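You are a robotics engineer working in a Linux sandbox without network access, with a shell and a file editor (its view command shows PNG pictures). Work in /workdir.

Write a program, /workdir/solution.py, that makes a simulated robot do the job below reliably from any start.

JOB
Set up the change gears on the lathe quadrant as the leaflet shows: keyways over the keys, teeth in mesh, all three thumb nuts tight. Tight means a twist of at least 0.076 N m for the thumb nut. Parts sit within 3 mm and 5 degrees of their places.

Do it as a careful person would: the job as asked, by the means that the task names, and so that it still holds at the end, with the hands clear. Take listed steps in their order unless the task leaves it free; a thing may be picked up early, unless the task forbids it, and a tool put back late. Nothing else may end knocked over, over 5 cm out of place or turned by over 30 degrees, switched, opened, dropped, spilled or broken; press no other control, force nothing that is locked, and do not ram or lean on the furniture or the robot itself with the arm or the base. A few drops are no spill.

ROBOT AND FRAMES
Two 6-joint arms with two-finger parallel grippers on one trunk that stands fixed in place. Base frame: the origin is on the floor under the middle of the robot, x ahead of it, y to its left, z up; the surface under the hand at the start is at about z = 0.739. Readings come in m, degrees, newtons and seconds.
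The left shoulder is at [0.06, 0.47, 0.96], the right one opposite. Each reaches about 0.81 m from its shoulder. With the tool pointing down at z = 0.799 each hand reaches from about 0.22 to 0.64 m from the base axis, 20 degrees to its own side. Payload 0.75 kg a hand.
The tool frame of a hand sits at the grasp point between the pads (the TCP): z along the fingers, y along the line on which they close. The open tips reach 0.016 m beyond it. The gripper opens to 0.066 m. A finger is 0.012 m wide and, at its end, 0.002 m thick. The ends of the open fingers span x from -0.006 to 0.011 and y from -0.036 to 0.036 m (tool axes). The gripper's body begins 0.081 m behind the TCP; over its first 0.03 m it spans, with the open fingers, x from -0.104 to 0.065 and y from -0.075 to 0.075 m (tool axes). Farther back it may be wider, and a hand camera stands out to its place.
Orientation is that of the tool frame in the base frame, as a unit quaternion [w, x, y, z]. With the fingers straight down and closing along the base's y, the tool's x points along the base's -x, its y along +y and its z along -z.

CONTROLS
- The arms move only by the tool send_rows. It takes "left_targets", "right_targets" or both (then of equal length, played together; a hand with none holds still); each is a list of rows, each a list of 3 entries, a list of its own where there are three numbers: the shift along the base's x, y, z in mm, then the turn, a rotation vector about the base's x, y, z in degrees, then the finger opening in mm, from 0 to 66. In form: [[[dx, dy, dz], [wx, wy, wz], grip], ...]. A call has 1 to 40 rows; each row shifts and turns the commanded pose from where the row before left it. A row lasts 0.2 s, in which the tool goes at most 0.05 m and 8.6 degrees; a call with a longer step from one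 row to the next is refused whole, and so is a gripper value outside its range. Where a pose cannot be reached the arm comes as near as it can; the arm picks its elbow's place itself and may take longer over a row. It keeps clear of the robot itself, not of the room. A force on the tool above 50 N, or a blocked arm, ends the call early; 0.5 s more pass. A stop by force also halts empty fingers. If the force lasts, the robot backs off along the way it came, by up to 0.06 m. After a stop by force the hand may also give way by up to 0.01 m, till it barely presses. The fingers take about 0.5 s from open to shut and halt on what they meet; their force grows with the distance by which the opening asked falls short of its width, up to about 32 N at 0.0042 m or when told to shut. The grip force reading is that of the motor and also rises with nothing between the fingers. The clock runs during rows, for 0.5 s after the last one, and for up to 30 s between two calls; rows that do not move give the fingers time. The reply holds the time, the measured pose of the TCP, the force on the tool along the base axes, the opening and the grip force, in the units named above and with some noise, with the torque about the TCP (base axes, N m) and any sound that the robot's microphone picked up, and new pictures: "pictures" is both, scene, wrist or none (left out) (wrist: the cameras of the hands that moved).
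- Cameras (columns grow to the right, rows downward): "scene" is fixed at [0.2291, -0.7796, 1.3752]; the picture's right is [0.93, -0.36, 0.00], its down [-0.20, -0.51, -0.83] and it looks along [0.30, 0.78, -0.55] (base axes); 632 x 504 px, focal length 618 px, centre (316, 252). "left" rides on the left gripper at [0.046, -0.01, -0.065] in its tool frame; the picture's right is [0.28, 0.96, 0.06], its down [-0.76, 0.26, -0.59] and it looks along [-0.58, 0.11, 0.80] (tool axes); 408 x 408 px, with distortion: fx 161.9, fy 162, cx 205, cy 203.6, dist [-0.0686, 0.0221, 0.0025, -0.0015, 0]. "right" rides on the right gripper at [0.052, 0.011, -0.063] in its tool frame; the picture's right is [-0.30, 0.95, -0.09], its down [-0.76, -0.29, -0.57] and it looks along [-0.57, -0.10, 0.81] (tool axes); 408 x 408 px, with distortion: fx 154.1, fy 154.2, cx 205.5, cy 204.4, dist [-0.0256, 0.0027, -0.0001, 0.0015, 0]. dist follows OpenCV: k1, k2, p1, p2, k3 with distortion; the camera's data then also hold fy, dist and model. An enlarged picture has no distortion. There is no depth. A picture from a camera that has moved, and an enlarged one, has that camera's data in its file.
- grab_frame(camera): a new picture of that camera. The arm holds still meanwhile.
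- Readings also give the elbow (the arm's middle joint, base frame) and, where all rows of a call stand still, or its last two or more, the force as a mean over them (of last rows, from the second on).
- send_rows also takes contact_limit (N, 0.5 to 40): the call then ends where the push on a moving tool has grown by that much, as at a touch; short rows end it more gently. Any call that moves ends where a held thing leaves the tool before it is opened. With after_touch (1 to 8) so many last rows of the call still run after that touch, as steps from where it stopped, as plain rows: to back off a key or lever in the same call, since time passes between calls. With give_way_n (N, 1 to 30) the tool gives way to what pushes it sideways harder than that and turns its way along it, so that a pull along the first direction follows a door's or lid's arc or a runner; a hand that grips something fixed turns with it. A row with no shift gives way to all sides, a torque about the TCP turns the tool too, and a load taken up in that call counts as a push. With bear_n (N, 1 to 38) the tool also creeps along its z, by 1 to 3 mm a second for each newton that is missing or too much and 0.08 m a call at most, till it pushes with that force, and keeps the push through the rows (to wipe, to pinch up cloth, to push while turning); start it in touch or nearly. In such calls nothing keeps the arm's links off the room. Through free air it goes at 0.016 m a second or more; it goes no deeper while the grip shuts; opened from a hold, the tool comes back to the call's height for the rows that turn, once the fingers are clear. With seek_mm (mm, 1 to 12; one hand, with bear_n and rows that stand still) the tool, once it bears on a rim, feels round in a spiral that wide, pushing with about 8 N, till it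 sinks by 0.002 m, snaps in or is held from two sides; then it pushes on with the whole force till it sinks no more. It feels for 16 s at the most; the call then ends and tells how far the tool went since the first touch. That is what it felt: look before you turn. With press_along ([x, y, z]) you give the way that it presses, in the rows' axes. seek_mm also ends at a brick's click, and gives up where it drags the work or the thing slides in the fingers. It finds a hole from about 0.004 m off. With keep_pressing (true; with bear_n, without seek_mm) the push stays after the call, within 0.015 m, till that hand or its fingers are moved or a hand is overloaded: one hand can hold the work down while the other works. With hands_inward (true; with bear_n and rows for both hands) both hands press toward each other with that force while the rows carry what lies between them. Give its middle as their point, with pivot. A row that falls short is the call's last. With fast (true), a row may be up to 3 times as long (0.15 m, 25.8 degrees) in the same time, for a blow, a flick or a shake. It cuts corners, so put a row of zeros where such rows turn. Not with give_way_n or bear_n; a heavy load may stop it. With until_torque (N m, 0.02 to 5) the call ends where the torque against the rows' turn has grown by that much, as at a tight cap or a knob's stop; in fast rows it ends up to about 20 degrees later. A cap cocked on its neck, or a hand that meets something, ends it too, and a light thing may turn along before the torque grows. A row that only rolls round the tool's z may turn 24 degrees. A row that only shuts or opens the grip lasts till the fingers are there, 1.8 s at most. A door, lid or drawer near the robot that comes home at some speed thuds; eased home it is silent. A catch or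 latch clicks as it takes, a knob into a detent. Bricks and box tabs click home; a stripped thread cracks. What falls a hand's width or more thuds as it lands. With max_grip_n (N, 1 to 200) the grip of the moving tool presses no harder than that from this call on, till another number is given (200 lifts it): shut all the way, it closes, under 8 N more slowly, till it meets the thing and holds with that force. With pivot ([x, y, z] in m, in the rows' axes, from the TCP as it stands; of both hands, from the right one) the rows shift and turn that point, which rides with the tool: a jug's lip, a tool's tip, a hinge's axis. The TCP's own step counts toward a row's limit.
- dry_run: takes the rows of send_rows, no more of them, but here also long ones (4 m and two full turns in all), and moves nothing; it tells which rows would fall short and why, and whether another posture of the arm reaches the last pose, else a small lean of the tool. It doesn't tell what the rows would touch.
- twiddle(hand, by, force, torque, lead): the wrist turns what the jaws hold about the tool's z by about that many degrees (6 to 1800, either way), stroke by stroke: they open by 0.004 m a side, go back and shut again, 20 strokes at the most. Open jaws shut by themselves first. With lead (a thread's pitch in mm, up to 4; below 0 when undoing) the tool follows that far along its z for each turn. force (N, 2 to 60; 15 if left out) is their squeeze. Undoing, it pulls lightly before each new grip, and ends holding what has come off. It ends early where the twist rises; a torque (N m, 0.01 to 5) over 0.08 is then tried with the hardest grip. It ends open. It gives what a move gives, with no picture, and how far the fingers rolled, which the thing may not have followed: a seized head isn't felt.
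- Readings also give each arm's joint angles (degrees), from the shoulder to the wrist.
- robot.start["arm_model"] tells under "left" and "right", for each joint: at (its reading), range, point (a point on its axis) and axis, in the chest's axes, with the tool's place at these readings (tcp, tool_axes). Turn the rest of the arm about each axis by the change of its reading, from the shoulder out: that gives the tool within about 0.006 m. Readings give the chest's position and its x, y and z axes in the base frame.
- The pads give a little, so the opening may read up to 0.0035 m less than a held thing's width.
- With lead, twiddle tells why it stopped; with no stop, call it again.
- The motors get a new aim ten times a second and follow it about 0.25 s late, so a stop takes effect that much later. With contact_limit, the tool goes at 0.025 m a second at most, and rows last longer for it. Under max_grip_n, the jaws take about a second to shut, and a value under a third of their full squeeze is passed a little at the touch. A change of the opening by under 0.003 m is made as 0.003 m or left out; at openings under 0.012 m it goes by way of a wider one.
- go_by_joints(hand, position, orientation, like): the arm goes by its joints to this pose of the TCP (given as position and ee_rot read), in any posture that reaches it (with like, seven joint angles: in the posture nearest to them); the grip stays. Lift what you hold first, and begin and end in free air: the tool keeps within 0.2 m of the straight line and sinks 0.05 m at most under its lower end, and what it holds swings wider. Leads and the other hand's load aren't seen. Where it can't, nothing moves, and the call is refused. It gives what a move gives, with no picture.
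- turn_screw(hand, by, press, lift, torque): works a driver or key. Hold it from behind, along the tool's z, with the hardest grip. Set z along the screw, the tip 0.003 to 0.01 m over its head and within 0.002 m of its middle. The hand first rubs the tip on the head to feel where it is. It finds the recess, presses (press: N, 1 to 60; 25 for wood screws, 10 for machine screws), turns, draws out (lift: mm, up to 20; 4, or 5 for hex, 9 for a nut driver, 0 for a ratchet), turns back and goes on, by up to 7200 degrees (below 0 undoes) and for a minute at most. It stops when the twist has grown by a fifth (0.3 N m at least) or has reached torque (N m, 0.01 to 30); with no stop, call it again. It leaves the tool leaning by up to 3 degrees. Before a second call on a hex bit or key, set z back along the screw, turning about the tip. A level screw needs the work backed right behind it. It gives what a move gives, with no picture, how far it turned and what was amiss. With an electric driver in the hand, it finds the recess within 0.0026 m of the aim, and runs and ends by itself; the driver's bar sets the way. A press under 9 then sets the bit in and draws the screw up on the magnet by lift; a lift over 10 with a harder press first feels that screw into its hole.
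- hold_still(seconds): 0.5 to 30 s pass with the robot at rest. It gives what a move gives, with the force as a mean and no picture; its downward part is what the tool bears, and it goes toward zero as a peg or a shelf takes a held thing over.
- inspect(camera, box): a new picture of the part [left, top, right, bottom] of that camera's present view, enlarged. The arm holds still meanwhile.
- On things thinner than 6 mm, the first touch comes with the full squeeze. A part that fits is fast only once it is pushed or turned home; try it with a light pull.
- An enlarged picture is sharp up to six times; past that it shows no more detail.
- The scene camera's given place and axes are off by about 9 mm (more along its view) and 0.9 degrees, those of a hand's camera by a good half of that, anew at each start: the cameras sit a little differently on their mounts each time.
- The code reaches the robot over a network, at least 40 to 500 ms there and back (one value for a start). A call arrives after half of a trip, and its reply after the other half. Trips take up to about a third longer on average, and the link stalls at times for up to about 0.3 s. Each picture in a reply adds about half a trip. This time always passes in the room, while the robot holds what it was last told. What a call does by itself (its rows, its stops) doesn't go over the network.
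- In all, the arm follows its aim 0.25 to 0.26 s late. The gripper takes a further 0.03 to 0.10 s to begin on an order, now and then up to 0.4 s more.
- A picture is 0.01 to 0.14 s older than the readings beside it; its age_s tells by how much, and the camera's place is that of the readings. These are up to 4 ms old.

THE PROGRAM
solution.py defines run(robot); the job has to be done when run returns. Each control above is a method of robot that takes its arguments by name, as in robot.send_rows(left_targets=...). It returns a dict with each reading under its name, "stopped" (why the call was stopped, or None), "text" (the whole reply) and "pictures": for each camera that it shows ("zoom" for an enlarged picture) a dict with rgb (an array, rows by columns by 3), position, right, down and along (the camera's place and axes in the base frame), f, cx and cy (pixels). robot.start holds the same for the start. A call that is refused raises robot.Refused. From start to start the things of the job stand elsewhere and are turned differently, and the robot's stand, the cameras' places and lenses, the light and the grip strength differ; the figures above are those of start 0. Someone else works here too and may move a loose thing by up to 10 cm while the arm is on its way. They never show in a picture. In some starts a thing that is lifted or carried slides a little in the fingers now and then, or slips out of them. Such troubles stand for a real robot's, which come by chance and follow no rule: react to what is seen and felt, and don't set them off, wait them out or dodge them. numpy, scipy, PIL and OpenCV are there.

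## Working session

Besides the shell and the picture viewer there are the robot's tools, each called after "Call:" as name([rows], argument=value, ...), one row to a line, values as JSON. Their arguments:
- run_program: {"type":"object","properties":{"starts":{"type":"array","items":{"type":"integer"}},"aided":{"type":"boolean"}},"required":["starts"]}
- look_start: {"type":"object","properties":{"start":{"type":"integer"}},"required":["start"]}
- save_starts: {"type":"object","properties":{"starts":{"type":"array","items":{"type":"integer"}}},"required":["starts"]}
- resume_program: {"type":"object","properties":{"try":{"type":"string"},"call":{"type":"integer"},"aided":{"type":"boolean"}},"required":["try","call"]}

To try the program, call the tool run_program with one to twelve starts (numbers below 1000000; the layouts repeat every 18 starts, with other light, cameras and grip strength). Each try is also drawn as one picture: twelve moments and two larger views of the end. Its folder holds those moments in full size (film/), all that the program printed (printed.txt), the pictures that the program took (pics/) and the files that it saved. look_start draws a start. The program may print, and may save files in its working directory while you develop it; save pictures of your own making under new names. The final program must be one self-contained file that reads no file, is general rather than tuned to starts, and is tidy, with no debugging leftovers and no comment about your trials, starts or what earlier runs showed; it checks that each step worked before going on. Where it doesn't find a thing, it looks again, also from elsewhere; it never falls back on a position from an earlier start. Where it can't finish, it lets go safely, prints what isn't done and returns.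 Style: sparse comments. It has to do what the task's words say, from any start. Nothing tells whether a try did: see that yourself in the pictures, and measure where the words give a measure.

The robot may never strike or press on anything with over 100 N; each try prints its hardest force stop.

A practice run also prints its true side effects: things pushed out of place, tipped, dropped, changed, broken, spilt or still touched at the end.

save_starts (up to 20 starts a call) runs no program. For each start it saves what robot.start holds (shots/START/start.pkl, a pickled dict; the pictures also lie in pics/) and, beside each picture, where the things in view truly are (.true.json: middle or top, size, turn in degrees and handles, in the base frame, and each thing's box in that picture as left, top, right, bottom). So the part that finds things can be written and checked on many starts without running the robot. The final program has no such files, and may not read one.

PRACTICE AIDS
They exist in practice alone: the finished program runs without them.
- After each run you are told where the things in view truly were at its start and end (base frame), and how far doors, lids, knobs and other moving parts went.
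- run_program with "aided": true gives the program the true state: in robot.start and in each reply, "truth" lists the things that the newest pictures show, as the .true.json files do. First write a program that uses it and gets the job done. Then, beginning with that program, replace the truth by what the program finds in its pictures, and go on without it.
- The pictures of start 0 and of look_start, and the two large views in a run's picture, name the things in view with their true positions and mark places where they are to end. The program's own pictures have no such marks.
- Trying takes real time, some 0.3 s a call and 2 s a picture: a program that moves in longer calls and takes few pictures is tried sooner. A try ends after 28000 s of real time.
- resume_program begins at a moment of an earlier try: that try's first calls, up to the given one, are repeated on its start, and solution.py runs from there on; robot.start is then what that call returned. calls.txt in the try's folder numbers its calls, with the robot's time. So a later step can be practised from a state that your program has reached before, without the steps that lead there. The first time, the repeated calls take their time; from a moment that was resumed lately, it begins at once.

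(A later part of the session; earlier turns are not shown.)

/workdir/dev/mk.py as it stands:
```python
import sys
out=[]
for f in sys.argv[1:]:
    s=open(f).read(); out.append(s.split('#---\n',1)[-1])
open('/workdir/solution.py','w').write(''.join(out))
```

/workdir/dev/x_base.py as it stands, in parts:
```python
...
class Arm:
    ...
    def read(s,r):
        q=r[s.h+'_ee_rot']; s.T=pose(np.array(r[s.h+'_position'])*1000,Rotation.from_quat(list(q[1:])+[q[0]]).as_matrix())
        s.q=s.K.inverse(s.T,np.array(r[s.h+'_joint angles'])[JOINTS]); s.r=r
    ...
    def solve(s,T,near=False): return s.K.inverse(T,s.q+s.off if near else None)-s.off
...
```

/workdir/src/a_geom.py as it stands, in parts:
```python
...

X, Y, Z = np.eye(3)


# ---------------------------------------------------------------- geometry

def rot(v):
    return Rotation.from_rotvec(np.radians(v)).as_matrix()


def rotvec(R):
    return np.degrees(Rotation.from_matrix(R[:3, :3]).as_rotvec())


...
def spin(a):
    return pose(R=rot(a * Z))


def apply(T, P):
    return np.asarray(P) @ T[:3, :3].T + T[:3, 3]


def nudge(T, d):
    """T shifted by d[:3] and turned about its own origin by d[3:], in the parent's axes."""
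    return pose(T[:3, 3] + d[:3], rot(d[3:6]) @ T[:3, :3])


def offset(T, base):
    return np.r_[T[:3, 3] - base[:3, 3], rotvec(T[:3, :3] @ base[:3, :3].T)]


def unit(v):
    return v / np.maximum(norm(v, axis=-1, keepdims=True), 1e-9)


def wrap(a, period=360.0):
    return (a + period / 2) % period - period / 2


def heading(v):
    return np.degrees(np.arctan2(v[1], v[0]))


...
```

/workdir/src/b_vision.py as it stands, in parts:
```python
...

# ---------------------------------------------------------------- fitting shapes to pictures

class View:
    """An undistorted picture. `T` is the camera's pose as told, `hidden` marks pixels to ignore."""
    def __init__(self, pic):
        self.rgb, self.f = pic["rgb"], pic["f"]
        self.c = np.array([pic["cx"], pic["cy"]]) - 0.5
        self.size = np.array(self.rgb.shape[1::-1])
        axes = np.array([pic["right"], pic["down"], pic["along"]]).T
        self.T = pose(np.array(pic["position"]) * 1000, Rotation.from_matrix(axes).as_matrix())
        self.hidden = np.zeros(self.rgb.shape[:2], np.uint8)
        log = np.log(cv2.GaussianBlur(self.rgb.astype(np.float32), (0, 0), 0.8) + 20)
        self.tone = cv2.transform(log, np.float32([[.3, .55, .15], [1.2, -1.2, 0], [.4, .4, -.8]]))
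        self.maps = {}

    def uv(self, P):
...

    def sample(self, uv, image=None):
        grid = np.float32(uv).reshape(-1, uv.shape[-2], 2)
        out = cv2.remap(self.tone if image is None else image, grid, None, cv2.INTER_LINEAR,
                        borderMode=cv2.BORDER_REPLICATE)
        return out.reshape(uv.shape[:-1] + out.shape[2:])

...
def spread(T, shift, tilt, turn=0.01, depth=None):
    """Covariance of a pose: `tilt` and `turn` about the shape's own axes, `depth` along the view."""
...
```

View /workdir/tmp/a.png

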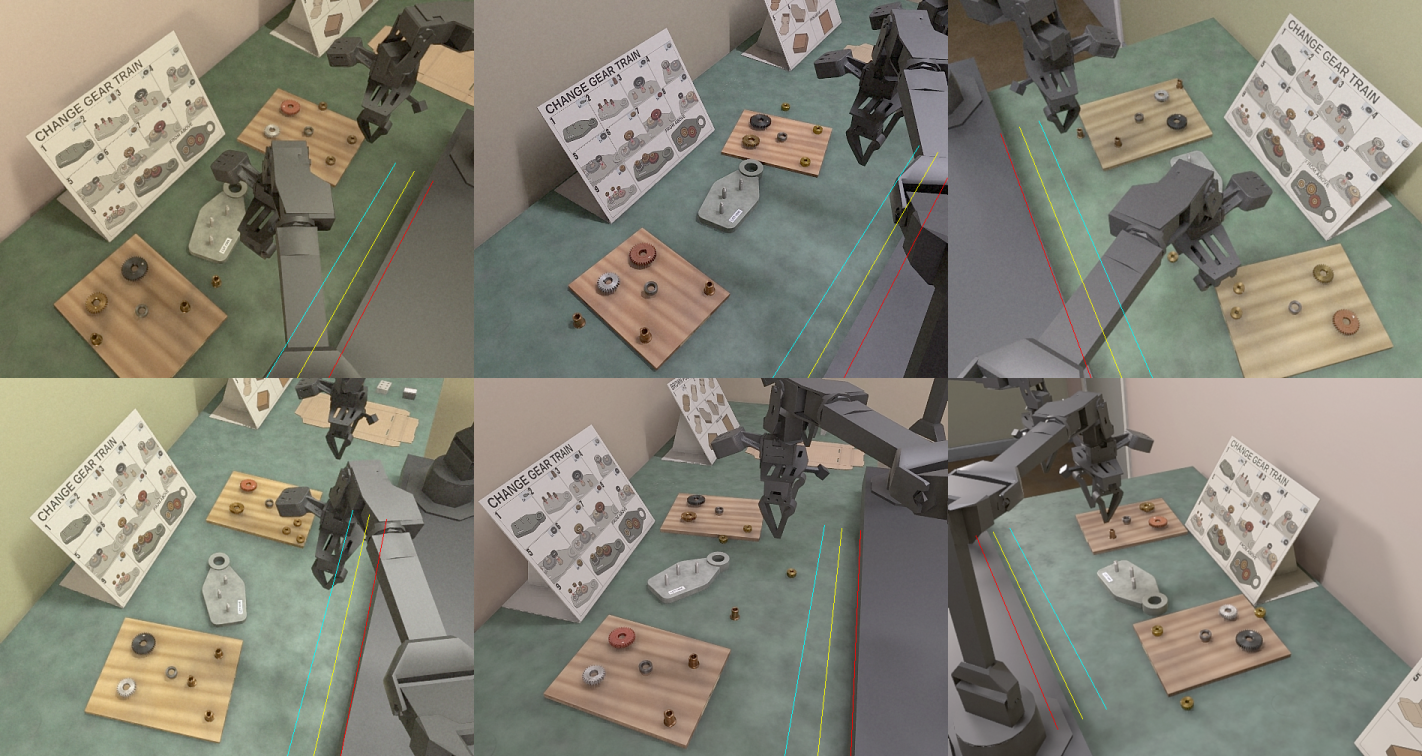

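```bash
cd /workdir
rm src/c_arm.py.bak 2>/dev/null; mv src/c_arm.py dev/c_arm_old.py
cat > src/c_shapes.py <<'E'
from b_vision import *
#---


# ---------------------------------------------------------------- shapes of the kit, at nominal size
# An outline is an array of edge points with their tangents. A solid is a ring:
# (x, y, inner radius, outer radius, bottom, top).

def circle(r, z, centre=(0, 0), n=None):
    n = n or int(max(16, 4 * r))
    a = (np.arange(n) + 0.5) * 2 * np.pi / n
    s, c = np.sin(a), np.cos(a)
    return np.stack([centre[0] + r * c, centre[1] + r * s, z + 0 * a, -s, c, 0 * a], 1)


def line(a, b, n):
    a, b = np.array(a, float), np.array(b, float)
    return np.hstack([a + (np.arange(n)[:, None] + 0.5) / n * (b - a), np.tile(unit(b - a), (n, 1))])


def polyline(points, counts):
    return np.vstack([line(a, b, n) for a, b, n in zip(points, points[1:], counts)])


def flanks(eye, r, bottom, top, centre=(0, 0)):
    d = eye[:2] - centre
    a, b = np.arctan2(d[1], d[0]), np.arccos(r / max(norm(d), r))
    feet = [centre + r * np.array([np.cos(t), np.sin(t)]) for t in (a - b, a + b)]
    return np.vstack([line([*p, bottom], [*p, top], int(top - bottom)) for p in feet])


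def moved(T, edges):
    return np.hstack([apply(T, edges[:, :3]), edges[:, 3:] @ T[:3, :3].T])


def unhidden(edges, eye, solids):
    P = edges[:, :3]
    ray, clear = eye - P + 1e-6, np.ones(len(P), bool)
    for x, y, inner, outer, bottom, top in solids:
        ends = np.sort([(bottom + 0.2 - P[:, 2]) / ray[:, 2], (top - 0.2 - P[:, 2]) / ray[:, 2]], 0).clip(0, 1)
        p, d = P[:, :2] - [x, y], ray[:, :2]
        nearest = np.clip(-(p * d).sum(1) / (d * d).sum(1), *ends)
        a, b, least = (np.hypot(*(p + d * t[:, None]).T) for t in (*ends, nearest))
        clear &= (ends[1] <= ends[0]) | (least > outer - 0.15) | (np.maximum(a, b) < inner + 0.1)
    return edges[clear]


class Kind:
    """A turned part, standing on its origin with its key or keyway along x."""

    def __init__(self, name, solids, rings, width, grip_z, key=np.zeros((0, 6)), teeth=0):
        self.name, self.width, self.grip_z, self.key, self.teeth = name, width, grip_z, key, teeth
        self.solids = np.c_[np.zeros((len(solids), 2)), solids]
        self.rings = np.vstack([circle(r, z) for r, z in rings])
        self.radius, self.height = max(width / 2, *self.solids[:, 3]), self.rings[:, 2].max()
        tooth = np.vstack([line([width / 2 - 3.45, 0.7 * s, 9.63], [width / 2, 0.29 * s, 9.63], 2) for s in (-1, 1)])
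        self.marks = np.vstack([key] + [moved(spin(360 * k / teeth), tooth) for k in range(teeth)])

    def body(self, eye):
        sides = [] if self.teeth else [flanks(eye, *solid[3:]) for solid in self.solids]
        return unhidden(np.vstack([self.rings] + sides), eye, self.solids)

    def outline(self, eye):
        return np.vstack([self.body(eye), unhidden(self.marks, eye, self.solids)])


KEY = polyline([[9.6, -1.96, 3], [9.6, -1.96, 20.7], [9.6, -1.02, 22.56], [8, -1.02, 22.56], [9.6, -1.02, 22.56],
                [9.6, 1.02, 22.56], [8, 1.02, 22.56], [9.6, 1.02, 22.56], [9.6, 1.96, 20.7], [9.6, 1.96, 3]],
               [12, 4, 3, 0, 4, 3, 0, 4, 12])
KEYWAY = polyline([[8.6, 2.24, 10], [9.94, 2.24, 10], [9.94, -2.24, 10], [8.6, -2.24, 10]], [4, 10, 4])
BORE = [(8.81, 10), (8.08, 9.28), (8.08, 0.72)]


def gear(name, teeth):
    radius = 0.75 * (teeth + 2)
    return Kind(name, [(8.08, radius - 1, 0.5, 9.3)], BORE + [(12.8, 10)], 2 * radius, 3, KEYWAY, teeth)


IRON, STEEL = gear("iron gear", 36), gear("steel gear", 26)
BRASS, FIBRE = gear("brass gear", 28), gear("fibre gear", 34)
SPACER = Kind("spacer", [(8.08, 13, 0.6, 9.3)], BORE + [(12.51, 10), (13, 9.44), (13, 0.4)], 26, 3, KEYWAY)
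BUSH = Kind("bush", [(5.08, 8, 3, 22.8), (5.08, 11, 0.5, 2.3)],
            [(7.49, 23.5), (8, 22.87), (5.59, 23.5), (5.08, 22.9), (11, 0.34), (11, 2.28), (10.6, 3), (5.59, 0)],
            16, 8, KEY)
NUT = Kind("thumb nut", [(4.33, 12, 3.4, 13.4), (4.33, 9, 0.3, 3.4)],
           [(11.52, 14), (12, 13.43), (4.84, 14), (4.33, 13.45), (12, 3.4), (9, 0.2), (4.6, 0)], 24, 5.5)

STUDS = {"A": (-76.46, -1.91), "B": (-32.57, 14.08), "C": (8.66, -7.83)}
FOOT, PLATE, LOWER, UPPER, SHOULDER, TIP = -1.5, 16.4, 19.4, 29.4, 39.9, 47.6
BOSS = (82, 0, 15.9, 29.1, 0, 21.2)
QUADRANT_SOLIDS = np.array([BOSS] + [(*c, -1, r, PLATE, top) for c in STUDS.values()
                                     for r, top in ((4.9, SHOULDER), (3.9, TIP - 1.3))])


def plate_rim():
    corners = np.array([[66.44, 26.78], [1.5, 58.2], [-111, 44.09], [-111, -44.09], [1.5, -58.2], [66.44, -26.78]])
    edges, last = [], corners[0]
    for i, r in enumerate((41.9, 18.6, 18.6, 41.9), 1):
        a, b = unit(corners[i] - corners[i - 1]), unit(corners[i + 1] - corners[i])
        bend = np.arccos(a @ b)
        begin = corners[i] - a * r * np.tan(bend / 2)
        centre, t = begin + r * np.array([-a[1], a[0]]), np.arctan2(a[1], a[0]) + bend * np.arange(0.05, 1, 0.1)
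        edges += [line([*last, 0], [*begin, 0], int(norm(begin - last) / 2.5)),
                  np.c_[centre[0] + r * np.sin(t), centre[1] - r * np.cos(t), 0 * t, np.cos(t), np.sin(t), 0 * t]]
        last = corners[i] + b * r * np.tan(bend / 2)
    return np.vstack(edges + [line([*last, 0], [*corners[5], 0], 24)])


RIM = plate_rim()
QUADRANT_RINGS = np.vstack([circle(29.1, 21.85, BOSS, 72), circle(15.9, 21.25, BOSS, 48)] + [
    circle(r, z, c) for c in STUDS.values() for r, z in ((5, PLATE), (4.9, SHOULDER), (2.93, TIP))])
FOOTPRINT = np.vstack([RIM[::4, :3], circle(29.1, 0, BOSS, 16)[:, :3]])


def quadrant_outline(eye):
    out = np.c_[RIM[:, 4], -RIM[:, 3], RIM[:, 5]]
    facing, fillet = ((eye - RIM[:, :3]) * out).sum(1), 2.1
    near, sight = facing > 0, unit(np.c_[facing + fillet, eye[2] - PLATE + fillet + 0 * facing])
    top = RIM.copy()
    top[:, :3] += out * np.where(near, -0.29, fillet * (sight[:, 1] - 1))[:, None]
    top[:, 2] = np.where(near, 14.7, PLATE - fillet * (1 + sight[:, 0]))
    sides = [flanks(eye, *side, c) for c in STUDS.values() for side in ((5, 18, 38), (4, 42.5, 46))]
    return unhidden(np.vstack([RIM[near], top, QUADRANT_RINGS] + sides), eye, QUADRANT_SOLIDS)


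# Corners of a finger in the tool's frame, counted from its inner face: at the tip and farther back.
FINGER_TIP = np.array([[8.4, 0, 16.3], [-1.5, 0, 16], [8.35, 1.76, 16.3], [-1.5, 1.76, 16]])
FINGER_BACK = np.array([[19.4, 5.64, -40], [-21.6, 5.64, -40], [19.5, 26.6, -40], [-21.6, 26.6, -40]])


def finger(opening, side, back):
    return (FINGER_TIP + back * (FINGER_BACK - FINGER_TIP) + (opening / 2 - 0.09) * Y) * [1, side, 1]


def finger_outline(opening):
    edges = []
    for side in (-1, 1):
        tip, back = finger(opening, side, 0), finger(opening, side, 0.45)
        edges += [line(tip[0], tip[1], 14), line(tip[0], tip[2], 3), line(tip[1], back[1], 24),
                  line(tip[2], back[2], 24)]
    return np.vstack(edges)
E
cat > src/d_belief.py <<'E'
from c_shapes import *
#---


# ---------------------------------------------------------------- what is known, and how well

def both(R):
    return np.kron(np.eye(2), R[:3, :3])


def lever(r):
    """Carries a small shift and turn over to a point `r` away."""
    L = np.eye(6)
    L[:3, 3:] = np.radians(np.cross(np.eye(3), r)).T
    return L


class Belief:
    """One Gaussian over the joints' offsets, the cameras' mounts, the kit's size and the things' poses."""
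    SIZE = 120

    def __init__(self):
        self.x, self.cov = np.zeros(self.SIZE), np.eye(self.SIZE)
        self.used, self.sightings = 0, []
        self.reserve([0.05])

    @property
    def scale(self):
        return 1 + self.x[0]

    def reserve(self, sigmas):
        block = slice(self.used, self.used + len(sigmas))
        self.used = block.stop
        self.loosen(block, sigmas, forget=True)
        return block

    def loosen(self, block, sigmas, forget=False):
        if forget:
            self.x[block] = self.cov[block] = self.cov[:, block] = 0
        self.cov[block, block] += np.diag(np.square(sigmas))
        self.prior, self.sightings = (self.x.copy(), inv(self.cov)), []

    def expect(self, camera, q, thing):
        """The thing's pose before the camera, its derivative, and the noise that no fit can undo."""
        (C, dC), (T, dT) = camera.state(q), thing.state(q)
        scale = self.scale if thing.scaled else 1
        seen, A = inv(C) @ T, both(C.T) / np.repeat([scale, 1], 3)[:, None]
        seen[:3, 3] /= scale
        B = A @ lever(T[:3, 3] - C[:3, 3])
        J = A @ dT - B @ dC
        J[:3, 0] = -seen[:3, 3] / scale * thing.scaled
        noise = B * np.repeat([0.15, 0.08], 3) ** 2 @ B.T
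        return seen, J, noise + spread(seen, 0.05, 60 * thing.blur, 0.1, thing.blur * norm(seen[:3, 3]))

    def observe(self, camera, thing, fit):
        self.sightings.append((camera, thing, fit))
        for _ in range(2):
            H, g = self.prior[1].copy(), self.prior[1] @ (self.prior[0] - self.x)
            for camera, thing, fit in self.sightings:
                seen, J, noise = self.expect(camera, fit.views[0].q, thing)
                W = fit.info @ inv(np.eye(6) + noise @ fit.info)
                H += J.T @ W @ J
                g += J.T @ W @ offset(fit.T, seen)
            self.cov = inv((H + H.T) / 2)
            self.x += self.cov @ g


class Frame:
    """Something whose pose the belief keeps. `blur` is the share by which its apparent size may be off."""
    scaled, blur = True, 0.002

    def __init__(self, belief, base=np.eye(4), sigmas=np.ones(6)):
        self.belief, self.base, self.block = belief, base, belief.reserve(sigmas)

    def state(self, q=None):
        return nudge(self.base, self.belief.x[self.block]), np.eye(Belief.SIZE)[self.block]

    @property
    def pose(self):
        return self.state()[0]

    def put(self, T, shift, rise, turn, tilt=0.02):
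        self.base = T
        self.belief.loosen(self.block, [shift, shift, rise, tilt, tilt, turn], forget=True)

    def loosen(self, shift, rise, turn):
        self.belief.loosen(self.block, [shift, shift, rise, 0, 0, turn])


class Camera(Frame):
    """The fixed camera, or the one that rides on `arm`."""

    def __init__(self, robot, name, belief, arm=None):
        self.robot, self.name, self.arm = robot, name, arm
        self.wide = View(robot.start["pictures"][name])
        if arm:
            super().__init__(belief, inv(arm.read) @ self.wide.T, [3.5, 3.5, 5, 0.5, 0.5, 0.5])
        else:
            super().__init__(belief, self.wide.T, [8, 8, 8, 0.7, 0.7, 0.7])

    def state(self, q=None):
        M, dM = super().state()
        if not self.arm:
            return M, dM
        T, dT = self.arm.state(q)
        return T @ M, lever(T[:3, :3] @ M[:3, 3]) @ dT + both(T) @ dM

    @property
    def mount(self):
        return super().state()[0]

    def snap(self, points):
        """An enlarged picture that takes in these points."""
        size = self.wide.size
        uv = self.wide.uv(apply(inv(self.pose), points)).clip(0, size)
        half = size / 2 * np.clip(1.05 * (np.ptp(uv, axis=0) / size).max(), 1 / 6, 1)
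        middle = np.clip((uv.min(0) + uv.max(0)) / 2, half, size - half)
        box = np.r_[middle - half, middle + half].round().astype(int).tolist()
        view = View(self.robot.inspect(camera=self.name, box=box)["pictures"]["zoom"])
        if self.arm:
            view.q = self.arm.q = self.arm.chain.inverse(view.T @ inv(self.base), self.arm.q)
            for side in (-1, 1):
                tip, back = (view.uv(apply(inv(self.mount), finger(self.arm.opening, side, k))) for k in (0, 1))
                view.hide(np.vstack([tip, tip + 6 * (back - tip)]))
        return view
E
cat > src/e_arm.py <<'E'
from d_belief import *
#---


# ---------------------------------------------------------------- the arms

JOINTS = [0, 1, 3, 4, 5, 6]
FRICTION = np.array([0.33, 0.62, 0.5, 0.14, 0.14, 0.33])  # how far each joint trails its command
DOWN = np.diag([-1.0, 1.0, -1.0])


class Chain:
    """Kinematics of one arm."""

    def __init__(self, start, side):
        model = start["arm_model"][side]
        chest = pose(np.array(start["chest position"]) * 1000, np.array(start["chest axes"]).T)
        self.zero, self.range = np.array(model["at"])[JOINTS], np.array(model["range"])[JOINTS]
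        self.points = apply(chest, np.array(model["point"])[JOINTS] * 1000)
        self.axes = unit(np.array(model["axis"])[JOINTS] @ chest[:3, :3].T)
        axes = Rotation.from_matrix(chest[:3, :3] @ np.array(model["tool_axes"]).T).as_matrix()
        self.tool = pose(apply(chest, np.array(model["tcp"]) * 1000), axes)
        self.shoulder, elbow, wrist = self.points[[1, 2, 4]]
        self.wrist, self.length = apply(inv(self.tool), wrist), norm(elbow - self.shoulder) + norm(wrist - elbow)

    def forward(self, q):
        """The tool's pose and its derivative by the joint angles."""
        T, axes, points = np.eye(4), [], []
        for a, p, R in zip(self.axes, self.points, rot(self.axes * (q - self.zero)[:, None])):
            axes.append(T[:3, :3] @ a)
            points.append(apply(T, p))
            T = T @ pose(p - R @ p, R)
        T = T @ self.tool
        return T, np.hstack([np.radians(np.cross(axes, T[:3, 3] - points)), axes]).T

    def stretch(self, T):
        return norm(apply(T, self.wrist) - self.shoulder) / self.length

    def inverse(self, T, q=None):
        out = apply(T, self.wrist) - self.shoulder
        T = pose(T[:3, 3] - out * max(1 - 0.99 / self.stretch(T), 0), T)
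        if q is None:
            q = self.zero.copy()
            q[0] += wrap(heading(out) - heading(self.points[4] - self.shoulder)) * self.axes[0, 2]
            F, J = self.forward(q)
            q[5] = wrap(q[5] + (heading(T[:3, 1]) - heading(F[:3, 1])) * np.sign(J[5, 5]))
        for _ in range(25):
            F, J = self.forward(q)
            error = offset(T, F)
            step = np.linalg.solve(J.T @ J + 1e-4 * np.eye(6), J.T @ error)
            q = q + step * min(1, 25 / (abs(step).max() + 1e-9))
            if abs(step).max() < 0.05:
                break
        return q


class Arm:
    """Moves the tool to true poses, making up for the joints' offsets and friction."""
    scaled, blur = False, 0.002

    def __init__(self, robot, side, belief):
        self.robot, self.side, self.belief = robot, side, belief
        self.chain, self.block = Chain(robot.start, side), belief.reserve([1.5, 1.5, 1.5, 3, 3, 3])
        self.sign = np.sign(self.chain.shoulder[1])
        self.note(robot.start)
        upright = norm(rotvec(self.read[:3, :3] @ DOWN)) < 4
        self.command = pose(self.read[:3, 3], DOWN if upright else self.read)
        self.gap, self.bias = min(self.opening, 66), np.zeros(6)
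        self.camera = Camera(robot, side, belief, self)

    def note(self, reply):
        get = lambda name: np.array(reply[f"{self.side}_{name}"])
        self.read = pose(get("position") * 1000, Rotation.from_quat(np.roll(get("ee_rot"), -1)).as_matrix())
        self.q = self.chain.inverse(self.read, get("joint angles")[JOINTS])
        self.opening, self.moment, self.stopped = get("opening") * 1000, get("moment"), reply.get("stopped")

    @property
    def offsets(self):
        return self.belief.x[self.block]

    def state(self, q=None):
        T, J = self.chain.forward((self.q if q is None else q) + self.offsets)
        return T, J @ np.eye(Belief.SIZE)[self.block]

    @property
    def pose(self):
        return self.state()[0]

    def aim(self, p, lean=0.0, roll=0.0, sway=0.0):
        """The tool at `p`, pointing down but for a lean away from the shoulder and a sway across."""
        return pose(p, rot(heading(p - self.chain.shoulder) * Z) @ rot([sway, -lean, 0]) @ rot(roll * Z) @ DOWN)

    def joints_for(self, T):
        q = self.chain.inverse(T) - self.offsets
        return np.r_[q[:5], wrap(q[5])]

    def reaches(self, T):
        if self.chain.stretch(T) > 0.965:
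            return False
        q, spare = self.joints_for(T), np.array([5, 3, 5, 5, 5, 16])
        return bool(np.all((q > self.chain.range[:, 0] + spare) & (q < self.chain.range[:, 1] - spare)))

    def play(self, poses, gaps=None, **options):
        rows = []
        for i, T in enumerate(poses):
            d, self.command = offset(T, self.command), T
            n = int(max(norm(d[:3]) / 45, norm(d[3:]) / 8.2)) + 1
            rows += [[(d[:3] / n).tolist(), (d[3:] / n).tolist(), float(gaps[i] if gaps else self.gap)]] * n
        for i in range(0, len(rows), 40):
            self.note(self.robot.send_rows(**{f"{self.side}_targets": rows[i:i + 40]}, **options))
            if self.stopped:
                self.command = self.read
                break

    def follow(self, path, learn=0.25):
        last, poses = self.q, []
        for q in path:
            lead = self.bias + FRICTION * np.clip((q - last) * len(path) / 0.15, -1, 1)
            if not poses and len(path) > 1:
                poses.append(self.chain.forward(last + lead)[0])
            poses.append(self.chain.forward(q + lead)[0])
            last = q
        self.play(poses)
        if self.stopped:
            raise Setback(self.stopped)
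        self.bias = np.clip(self.bias + learn * np.clip(last - self.q, -1.5, 1.5), -5, 5)

    def line(self, T, step=6.0, learn=0.25):
        start, q, path = self.pose, self.q + self.offsets, []
        d = offset(T, start)
        n = int(max(norm(d[:3]) / step, norm(d[3:]) / 6)) + 1
        for i in range(n):
            q = self.chain.inverse(nudge(start, d * (i + 1) / n), q)
            path.append(q - self.offsets)
        self.follow(path, learn)

    def swing(self, T):
        change = self.joints_for(T) - self.q
        n = int(abs(change / [3, 3, 4, 5, 5, 7]).max()) + 3
        speed = np.minimum(np.minimum(np.arange(1, n + 1), np.arange(n, 0, -1)), 3)
        self.follow([self.q + change * k for k in np.cumsum(speed) / speed.sum()])

    def settle(self, T, tolerance, tries=8):
        """The joints stick and slip, so aim again until the tool has come to rest close enough."""
        for i in range(tries):
            self.line(T)
            error = offset(T, self.pose) / [1, 1, 2, 2, 2, 2]
            if max(norm(error[:2]), abs(error[2:]).max()) < tolerance * (1 + i / tries):
                break

    def grip(self, *gaps):
        self.gap = min(gaps[-1], 66)
        self.play([self.command] * len(gaps), np.minimum(gaps, 66).tolist())
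E
python3 - <<'E'
s=open('/workdir/src/b_vision.py').read()
s=s.replace('''        log = np.log(cv2.GaussianBlur(self.rgb.astype(np.float32), (0, 0), 0.8) + 20)
''','''        log = cv2.log(cv2.GaussianBlur(self.rgb.astype(np.float32), (0, 0), 0.8) + 20)
''').replace("        self.maps = {}\n","        self.maps, self.q = {}, None\n")
s=s.replace('''    def sample(self, uv, image=None):''','''    def hide(self, uv):
        hull = cv2.convexHull(np.int32(np.clip(uv, -30000, 30000)))
        cv2.fillConvexPoly(self.hidden, hull, 1)
        cv2.polylines(self.hidden, [hull], True, 1, 7)

    def sample(self, uv, image=None):''')
open('/workdir/src/b_vision.py','w').write(s)
s=open('/workdir/src/a_geom.py').read()
s=s.replace('''X, Y, Z = np.eye(3)
''','''X, Y, Z = np.eye(3)


class Setback(Exception):
    """A step did not work."""
''').replace('''def unit(v):''','''def raised(T, dz):
    return pose(T[:3, 3] + dz * Z, T)


def around(p, r):
    return p + np.array(list(itertools.product((-1, 1), repeat=3))) * r


def unit(v):''')
open('/workdir/src/a_geom.py','w').write(s)
E
cat > dev/rec.py <<'E'
#---


import pickle,time,os
cv2.setNumThreads(1)
np.set_printoptions(precision=2,suppress=True,linewidth=220)
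_f=open('out.txt','w'); _log=open('log.pkl','wb'); RB=None
def say(*a): print(RB.n if RB else 0,*a,file=_f,flush=True)
def _slim(r):
    r=dict(r); r.pop('text',None)
    if r.get('pictures'): r['pictures']={k:{**p,'rgb':cv2.imencode('.jpg',p['rgb'],[1,96,cv2.IMWRITE_JPEG_SAMPLING_FACTOR,cv2.IMWRITE_JPEG_SAMPLING_FACTOR_444])[1]} for k,p in r['pictures'].items()}
    return r
def keep(*a): pickle.dump(a,_log); _log.flush()
class Rec:
    def __init__(s,robot):
        global RB; RB=s; s.r=robot; s.start=robot.start; s.Refused=robot.Refused; s.n=0; s.truth=robot.start.get('truth',[]); keep('start',0,{},_slim(robot.start))
    def __getattr__(s,n):
        def f(**k):
            r=getattr(s.r,n)(**k); s.n+=1; keep(n,s.n,k,_slim(r))
            if r.get('pictures') and 'truth' in r: s.truth=r['truth']
            for p in (r.get('pictures') or {}).values(): p['n']=s.n
            odd=[l for l in r['text'].split('\n') if not l.startswith(('left','right','chest','clock'))]
            if odd and n=='send_rows': say('TEXT',odd)
            return r
        return f
_vi=View.__init__
def _vinit(s,p): _vi(s,p); s.n=p.get('n',0)
View.__init__=_vinit
def tpose(t): return pose([t['centre'][0]*1000,t['centre'][1]*1000,t['foot_top_z'][0]*1000],rot(t['yaw']*Z))
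E
cat > dev/y1.py <<'E'
#---
def run(robot):
    rb=Rec(robot); B=Belief(); arms=[Arm(rb,h,B) for h in('left','right')]; cam=Camera(rb,'scene',B)
    for a in arms: a.swing(a.aim(np.array([110,a.sign*190,1000.])))
    rb.grab_frame(camera='scene'); TR=rb.truth
    cam.snap(around([520,0,760],[220,260,20]))
    for x in(390,610):
        for y in(-440,-220,0,220,440): cam.snap(around([x,y,760],[135,135,20]))
    for t in TR:
        if any(k in t['name'] for k in('bush','nut','spacer','l gear','n gear','s gear','e gear')): cam.snap(around(np.array(t['centre'])*1000,30))
    for a in arms:
        a.swing(a.aim(np.array([400,a.sign*200,900.]),0,0))
        for g in(66,30): a.grip(g,g); a.camera.snap(apply(a.pose,around([3,0,12],[16,g/2+12,6])))
E
python3 dev/mk.py src/[a-e]_*.py dev/rec.py dev/y1.py; (sleep 45; ps aux --sort=-rss | head -5 | cut -c1-150; free -m) > tmp/ps.txt &
```

```text
(no output)
```

Call:
run_program(starts=[1,3,4,9,10,12,13,14], aided=true)

```text
start 1: the program ran to its end; ended at 26 s after 36 calls; force stops 0; side effects: none; picture: runs/021_start1/film.png
truly, at the start (base frame, m): lathe quadrant middle [0.535, -0.033, 0.759], turned -76.0 degrees; keyed bush middle [0.578, 0.344, 0.758], turned -147.0 degrees; keyed bush middle [0.455, 0.106, 0.746], turned 177.0 degrees; keyed bush middle [0.473, 0.192, 0.758], turned -134.0 degrees; small steel gear middle [0.577, -0.318, 0.759], turned -33.0 degrees; large iron gear middle [0.614, 0.188, 0.759], turned -27.0 degrees; small brass gear middle [0.628, 0.29, 0.759], turned 41.0 degrees; large fibre gear middle [0.581, -0.421, 0.759], turned 127.0 degrees; gear spacer middle [0.539, 0.25, 0.759], turned 172.0 degrees; gear spacer middle [0.496, -0.373, 0.759],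 turned -178.0 degrees; thumb nut middle [0.402, -0.321, 0.753], turned -91.0 degrees; thumb nut middle [0.51, -0.48, 0.753], turned -50.0 degrees; thumb nut middle [0.388, -0.415, 0.753], turned -46.0 degrees; gear parts board middle [0.549, 0.249, 0.746], turned -98.0 degrees; gear parts board middle [0.507, -0.373, 0.746], turned -88.0 degrees
truly, at the end (base frame, m): lathe quadrant middle [0.535, -0.033, 0.759], turned -76.0 degrees; keyed bush middle [0.578, 0.344, 0.758], turned -147.0 degrees; keyed bush middle [0.455, 0.106, 0.746], turned 177.0 degrees; keyed bush middle [0.473, 0.192, 0.758], turned -134.0 degrees; small steel gear middle [0.577, -0.318, 0.759], turned -33.0 degrees; large iron gear middle [0.614, 0.188, 0.759], turned -27.0 degrees; small brass gear middle [0.628, 0.29, 0.759], turned 41.0 degrees; large fibre gear middle [0.581, -0.421, 0.759], turned 127.0 degrees; gear spacer middle [0.539, 0.25, 0.759], turned 172.0 degrees; gear spacer middle [0.496, -0.373, 0.759], turned -178.0 degrees; thumb nut middle [0.402, -0.321, 0.753], turned -91.0 degrees; thumb nut middle [0.388, -0.415, 0.753], turned -46.0 degrees; gear parts board middle [0.549, 0.249, 0.746], turned -98.0 degrees; gear parts board middle [0.507, -0.373, 0.746], turned -88.0 degrees; gear leaflet middle [0.796, -0.051, 0.866], turned -94.0 degrees

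start 3: the program ran to its end; ended at 25 s after 36 calls; force stops 0; side effects: none; picture: runs/021_start3/film.png
truly, at the start (base frame, m): lathe quadrant middle [0.511, -0.031, 0.774], turned -91.0 degrees; keyed bush middle [0.458, 0.154, 0.773], turned -144.0 degrees; keyed bush middle [0.606, 0.355, 0.773], turned -15.0 degrees; keyed bush middle [0.425, 0.206, 0.773], turned -87.0 degrees; small steel gear middle [0.622, -0.291, 0.774], turned -6.0 degrees; large iron gear middle [0.578, 0.221, 0.774], turned 92.0 degrees; small brass gear middle [0.568, 0.324, 0.774], turned 37.0 degrees; large fibre gear middle [0.629, -0.394, 0.774], turned -50.0 degrees; gear spacer middle [0.491, 0.265, 0.774], turned -175.0 degrees; gear spacer middle [0.543, -0.348, 0.774], turned -176.0 degrees; thumb nut middle [0.484, -0.281, 0.768], turned -150.0 degrees; thumb nut middle [0.542, -0.428, 0.768], turned -150.0 degrees; thumb nut middle [0.394, -0.421, 0.761], turned -88.0 degrees; gear parts board middle [0.501, 0.266, 0.761], turned -85.0 degrees; gear parts board middle [0.554, -0.347, 0.761], turned -86.0 degrees
truly, at the end (base frame, m): lathe quadrant middle [0.511, -0.031, 0.774], turned -91.0 degrees; keyed bush middle [0.458, 0.154, 0.773], turned -144.0 degrees; keyed bush middle [0.606, 0.355, 0.773], turned -15.0 degrees; keyed bush middle [0.425, 0.206, 0.773], turned -87.0 degrees; small steel gear middle [0.622, -0.291, 0.774], turned -6.0 degrees; large iron gear middle [0.578, 0.221, 0.774], turned 92.0 degrees; small brass gear middle [0.568, 0.324, 0.774], turned 37.0 degrees; large fibre gear middle [0.629, -0.394, 0.774], turned -50.0 degrees; gear spacer middle [0.491, 0.265, 0.774], turned -175.0 degrees; gear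 spacer middle [0.543, -0.348, 0.774], turned -176.0 degrees; thumb nut middle [0.484, -0.281, 0.768], turned -150.0 degrees; thumb nut middle [0.542, -0.428, 0.768], turned -150.0 degrees; thumb nut middle [0.394, -0.421, 0.761], turned -88.0 degrees; gear parts board middle [0.501, 0.266, 0.761], turned -85.0 degrees; gear parts board middle [0.554, -0.347, 0.761], turned -86.0 degrees; gear leaflet middle [0.817, -0.047, 0.881], turned -88.0 degrees

start 4: the program ran to its end; ended at 24 s after 36 calls; force stops 0; side effects: none; picture: runs/021_start4/film.png
truly, at the start (base frame, m): lathe quadrant middle [0.544, 0.021, 0.77], turned -95.0 degrees; keyed bush middle [0.649, 0.345, 0.771], turned 80.0 degrees; keyed bush middle [0.35, 0.302, 0.758], turned 118.0 degrees; keyed bush middle [0.42, 0.223, 0.771], turned 90.0 degrees; small steel gear middle [0.585, 0.323, 0.773], turned 142.0 degrees; large iron gear middle [0.58, 0.22, 0.773], turned 133.0 degrees; small brass gear middle [0.659, -0.288, 0.773], turned -11.0 degrees; large fibre gear middle [0.638, -0.389, 0.773], turned 95.0 degrees; gear spacer middle [0.5, 0.275, 0.773], turned 177.0 degrees; gear spacer middle [0.568, -0.322, 0.773], turned 168.0 degrees; thumb nut middle [0.492, -0.239, 0.766], turned -176.0 degrees; thumb nut middle [0.407, -0.113, 0.754], turned -8.0 degrees; thumb nut middle [0.461, -0.281, 0.766], turned -22.0 degrees; gear parts board middle [0.578, -0.324, 0.76], turned -102.0 degrees; gear parts board middle [0.51, 0.275, 0.76], turned -93.0 degrees
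truly, at the end (base frame, m): lathe quadrant middle [0.544, 0.021, 0.77], turned -95.0 degrees; keyed bush middle [0.649, 0.345, 0.771], turned 80.0 degrees; keyed bush middle [0.35, 0.302, 0.758], turned 118.0 degrees; keyed bush middle [0.42, 0.223, 0.771], turned 90.0 degrees; small steel gear middle [0.585, 0.323, 0.773], turned 142.0 degrees; large iron gear middle [0.58, 0.22, 0.773], turned 133.0 degrees; small brass gear middle [0.659, -0.288, 0.773], turned -11.0 degrees; large fibre gear middle [0.638, -0.389, 0.773], turned 95.0 degrees; gear spacer middle [0.5, 0.275, 0.773], turned 177.0 degrees; gear spacer middle [0.568, -0.322, 0.773], turned 168.0 degrees; thumb nut middle [0.492, -0.239, 0.766], turned -176.0 degrees; thumb nut middle [0.407, -0.113, 0.754], turned -8.0 degrees; thumb nut middle [0.461, -0.281, 0.766], turned -22.0 degrees; gear parts board middle [0.51, 0.275, 0.76], turned -93.0 degrees; gear parts board middle [0.578, -0.324, 0.76], turned -102.0 degrees; gear leaflet middle [0.811, -0.007, 0.88], turned -88.0 degrees

start 9: the program ran to its end; ended at 25 s after 36 calls; force stops 0; side effects: none; picture: runs/021_start9/film.png
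truly, at the start (base frame, m): lathe quadrant middle [0.544, -0.04, 0.771], turned -125.0 degrees; keyed bush middle [0.416, 0.061, 0.759], turned -94.0 degrees; keyed bush middle [0.454, 0.34, 0.77], turned -6.0 degrees; keyed bush middle [0.454, 0.217, 0.77], turned 36.0 degrees; small steel gear middle [0.613, 0.299, 0.772], turned 176.0 degrees; large iron gear middle [0.643, -0.366, 0.772], turned -34.0 degrees; small brass gear middle [0.633, -0.27, 0.772], turned 170.0 degrees; large fibre gear middle [0.605, 0.203, 0.772], turned -148.0 degrees; gear spacer middle [0.532, 0.257, 0.772], turned 176.0 degrees; gear spacer middle [0.562, -0.326, 0.772], turned -174.0 degrees; thumb nut middle [0.463, -0.26, 0.766], turned 99.0 degrees; thumb nut middle [0.323, -0.114, 0.754], turned -132.0 degrees; thumb nut middle [0.516, -0.208, 0.754], turned 14.0 degrees; gear parts board middle [0.542, 0.256, 0.759], turned -94.0 degrees; gear parts board middle [0.571, -0.325, 0.759], turned -84.0 degrees
truly, at the end (base frame, m): lathe quadrant middle [0.544, -0.04, 0.771], turned -125.0 degrees; keyed bush middle [0.416, 0.061, 0.759], turned -94.0 degrees; keyed bush middle [0.454, 0.34, 0.77], turned -6.0 degrees; keyed bush middle [0.454, 0.217, 0.77], turned 36.0 degrees; small steel gear middle [0.613, 0.299, 0.772], turned 176.0 degrees; large iron gear middle [0.643, -0.366, 0.772], turned -34.0 degrees; small brass gear middle [0.633, -0.27, 0.772], turned 170.0 degrees; large fibre gear middle [0.605, 0.203, 0.772], turned -148.0 degrees; gear spacer middle [0.532, 0.257, 0.772], turned 176.0 degrees; gear spacer middle [0.562, -0.326, 0.772], turned -174.0 degrees; thumb nut middle [0.463, -0.26, 0.766], turned 99.0 degrees; thumb nut middle [0.323,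 -0.114, 0.754], turned -132.0 degrees; thumb nut middle [0.516, -0.208, 0.754], turned 14.0 degrees; gear parts board middle [0.542, 0.256, 0.759], turned -94.0 degrees; gear parts board middle [0.571, -0.325, 0.759], turned -84.0 degrees; gear leaflet middle [0.819, -0.037, 0.88], turned -89.0 degrees

start 10: the program ran to its end; ended at 28 s after 36 calls; force stops 0; side effects: none; picture: runs/021_start10/film.png
truly, at the start (base frame, m): lathe quadrant middle [0.541, 0.028, 0.759], turned -73.0 degrees; keyed bush middle [0.437, 0.255, 0.746], turned -109.0 degrees; keyed bush middle [0.492, 0.33, 0.757], turned -41.0 degrees; keyed bush middle [0.515, 0.265, 0.757], turned 43.0 degrees; small steel gear middle [0.676, 0.377, 0.758], turned -78.0 degrees; large iron gear middle [0.629, -0.31, 0.758], turned 101.0 degrees; small brass gear middle [0.617, -0.216, 0.758], turned -49.0 degrees; large fibre gear middle [0.666, 0.283, 0.758], turned -90.0 degrees; gear spacer middle [0.596, 0.338, 0.758], turned -104.0 degrees; gear spacer middle [0.548, -0.273, 0.758], turned -173.0 degrees; thumb nut middle [0.461, -0.243, 0.753], turned 45.0 degrees; thumb nut middle [0.433, -0.069, 0.741], turned 173.0 degrees; thumb nut middle [0.427, -0.164, 0.746], turned -169.0 degrees; gear parts board middle [0.557, -0.271, 0.745], turned -83.0 degrees; gear parts board middle [0.605, 0.337, 0.745], turned -96.0 degrees
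truly, at the end (base frame, m): lathe quadrant middle [0.541, 0.028, 0.759], turned -73.0 degrees; keyed bush middle [0.437, 0.255, 0.746], turned -109.0 degrees; keyed bush middle [0.492, 0.33, 0.757], turned -41.0 degrees; keyed bush middle [0.515, 0.265, 0.757], turned 43.0 degrees; small steel gear middle [0.676, 0.377, 0.758], turned -78.0 degrees; large iron gear middle [0.629, -0.31, 0.758], turned 101.0 degrees; small brass gear middle [0.617, -0.216, 0.758], turned -49.0 degrees; large fibre gear middle [0.666, 0.283, 0.758], turned -90.0 degrees; gear spacer middle [0.596, 0.338, 0.758], turned -104.0 degrees; gear spacer middle [0.548, -0.273, 0.758], turned -173.0 degrees; thumb nut middle [0.461, -0.243, 0.753], turned 45.0 degrees; thumb nut middle [0.433, -0.069, 0.741], turned 173.0 degrees; thumb nut middle [0.427, -0.164, 0.746], turned -169.0 degrees; gear parts board middle [0.557, -0.271, 0.745], turned -83.0 degrees; gear parts board middle [0.605, 0.337, 0.745], turned -96.0 degrees

start 12: the program ran to its end; ended at 38 s after 36 calls; force stops 0; side effects: none; picture: runs/021_start12/film.png
truly, at the start (base frame, m): lathe quadrant middle [0.56, -0.066, 0.757], turned -82.0 degrees; keyed bush middle [0.47, 0.257, 0.756], turned 134.0 degrees; keyed bush middle [0.438, 0.045, 0.743], turned -23.0 degrees; keyed bush middle [0.42, 0.189, 0.756], turned 12.0 degrees; small steel gear middle [0.673, -0.343, 0.757], turned 151.0 degrees; large iron gear middle [0.675, -0.446, 0.757], turned -39.0 degrees; small brass gear middle [0.607, 0.263, 0.757], turned 58.0 degrees; large fibre gear middle [0.586, 0.161, 0.757], turned -71.0 degrees; gear spacer middle [0.515, 0.228, 0.757], turned -68.0 degrees; gear spacer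 middle [0.591, -0.396, 0.757], turned 56.0 degrees; thumb nut middle [0.51, -0.346, 0.751], turned -157.0 degrees; thumb nut middle [0.44, -0.177, 0.738], turned -153.0 degrees; thumb nut middle [0.439, -0.344, 0.743], turned -112.0 degrees; gear parts board middle [0.602, -0.396, 0.743], turned -89.0 degrees; gear parts board middle [0.526, 0.226, 0.743], turned -101.0 degrees
truly, at the end (base frame, m): lathe quadrant middle [0.56, -0.066, 0.757], turned -82.0 degrees; keyed bush middle [0.47, 0.257, 0.756], turned 134.0 degrees; keyed bush middle [0.438, 0.045, 0.743], turned -23.0 degrees; keyed bush middle [0.42, 0.189, 0.756], turned 12.0 degrees; small steel gear middle [0.673, -0.343, 0.757], turned 151.0 degrees; large iron gear middle [0.675, -0.446, 0.757], turned -39.0 degrees; small brass gear middle [0.607, 0.263, 0.757], turned 58.0 degrees; large fibre gear middle [0.586, 0.161, 0.757], turned -71.0 degrees; gear spacer middle [0.515, 0.228, 0.757], turned -68.0 degrees; gear spacer middle [0.591, -0.396, 0.757], turned 56.0 degrees; thumb nut middle [0.51, -0.346, 0.751], turned -157.0 degrees; thumb nut middle [0.44, -0.177, 0.738], turned -153.0 degrees; thumb nut middle [0.439, -0.344, 0.743], turned -112.0 degrees; gear parts board middle [0.526, 0.226, 0.743], turned -101.0 degrees; gear parts board middle [0.602, -0.396, 0.743], turned -89.0 degrees

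start 13: the program ran to its end; ended at 23 s after 36 calls; force stops 0; side effects: none; picture: runs/021_start13/film.png
truly, at the start (base frame, m): lathe quadrant middle [0.46, -0.097, 0.77], turned -80.0 degrees; keyed bush middle [0.532, 0.307, 0.769], turned 11.0 degrees; keyed bush middle [0.589, 0.346, 0.756], turned -118.0 degrees; keyed bush middle [0.503, 0.153, 0.769], turned 90.0 degrees; small steel gear middle [0.606, -0.307, 0.77], turned -175.0 degrees; large iron gear middle [0.595, -0.41, 0.77], turned 132.0 degrees; small brass gear middle [0.66, 0.248, 0.77], turned 166.0 degrees; large fibre gear middle [0.647, 0.146, 0.77], turned -175.0 degrees; gear spacer middle [0.572, 0.207, 0.77], turned 173.0 degrees; gear spacer middle [0.519, -0.349, 0.77], turned 174.0 degrees; thumb nut middle [0.433, -0.279, 0.764], turned 20.0 degrees; thumb nut middle [0.396, -0.485, 0.751], turned 104.0 degrees; thumb nut middle [0.674, -0.342, 0.764], turned -112.0 degrees; gear parts board middle [0.582, 0.206, 0.756], turned -97.0 degrees; gear parts board middle [0.529, -0.35, 0.756], turned -96.0 degrees
truly, at the end (base frame, m): lathe quadrant middle [0.46, -0.097, 0.77], turned -80.0 degrees; keyed bush middle [0.532, 0.307, 0.769], turned 11.0 degrees; keyed bush middle [0.589, 0.346, 0.756], turned -118.0 degrees; keyed bush middle [0.503, 0.153, 0.769], turned 90.0 degrees; small steel gear middle [0.606, -0.307, 0.77], turned -175.0 degrees; large iron gear middle [0.595, -0.41, 0.77], turned 132.0 degrees; small brass gear middle [0.66, 0.248, 0.77], turned 166.0 degrees; large fibre gear middle [0.647, 0.146, 0.77], turned -175.0 degrees; gear spacer middle [0.572, 0.207, 0.77], turned 173.0 degrees; gear spacer middle [0.519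, -0.349, 0.77], turned 174.0 degrees; thumb nut middle [0.433, -0.279, 0.764], turned 20.0 degrees; thumb nut middle [0.396, -0.485, 0.751], turned 104.0 degrees; thumb nut middle [0.674, -0.342, 0.764], turned -112.0 degrees; gear parts board middle [0.582, 0.206, 0.756], turned -97.0 degrees; gear parts board middle [0.529, -0.35, 0.756], turned -96.0 degrees; gear leaflet middle [0.804, -0.096, 0.876], turned -95.0 degrees

start 14: the program ran to its end; ended at 32 s after 36 calls; force stops 0; side effects: none; picture: runs/021_start14/film.png
truly, at the start (base frame, m): lathe quadrant middle [0.532, 0.023, 0.757], turned -82.0 degrees; keyed bush middle [0.631, 0.408, 0.755], turned 71.0 degrees; keyed bush middle [0.414, 0.146, 0.743], turned -15.0 degrees; keyed bush middle [0.411, 0.289, 0.755], turned -157.0 degrees; small steel gear middle [0.574, 0.415, 0.756], turned 54.0 degrees; large iron gear middle [0.578, 0.312, 0.756], turned -85.0 degrees; small brass gear middle [0.65, -0.191, 0.756], turned 35.0 degrees; large fibre gear middle [0.668, -0.292, 0.756], turned -6.0 degrees; gear spacer middle [0.494, 0.361, 0.756], turned -146.0 degrees; gear spacer middle [0.578, -0.256, 0.756], turned -170.0 degrees; thumb nut middle [0.499, -0.224, 0.75], turned -134.0 degrees; thumb nut middle [0.465, -0.373, 0.75], turned 157.0 degrees; thumb nut middle [0.433, -0.032, 0.738], turned -170.0 degrees; gear parts board middle [0.504, 0.361, 0.742], turned -88.0 degrees; gear parts board middle [0.588, -0.254, 0.742], turned -80.0 degrees
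truly, at the end (base frame, m): lathe quadrant middle [0.532, 0.023, 0.757], turned -82.0 degrees; keyed bush middle [0.631, 0.408, 0.755], turned 71.0 degrees; keyed bush middle [0.414, 0.146, 0.743], turned -15.0 degrees; keyed bush middle [0.411, 0.289, 0.755], turned -157.0 degrees; small steel gear middle [0.574, 0.415, 0.756], turned 54.0 degrees; large iron gear middle [0.578, 0.312, 0.756], turned -85.0 degrees; small brass gear middle [0.65, -0.191, 0.756], turned 35.0 degrees; large fibre gear middle [0.668, -0.292, 0.756], turned -6.0 degrees; gear spacer middle [0.494, 0.361, 0.756], turned -146.0 degrees; thumb nut middle [0.499, -0.224, 0.75], turned -134.0 degrees; thumb nut middle [0.465, -0.373, 0.75], turned 157.0 degrees; thumb nut middle [0.433, -0.032, 0.738], turned -170.0 degrees; gear parts board middle [0.504, 0.361, 0.742], turned -88.0 degrees; gear parts board middle [0.588, -0.254, 0.742], turned -80.0 degrees; gear leaflet middle [0.828, 0.087, 0.863], turned -85.0 degrees
```

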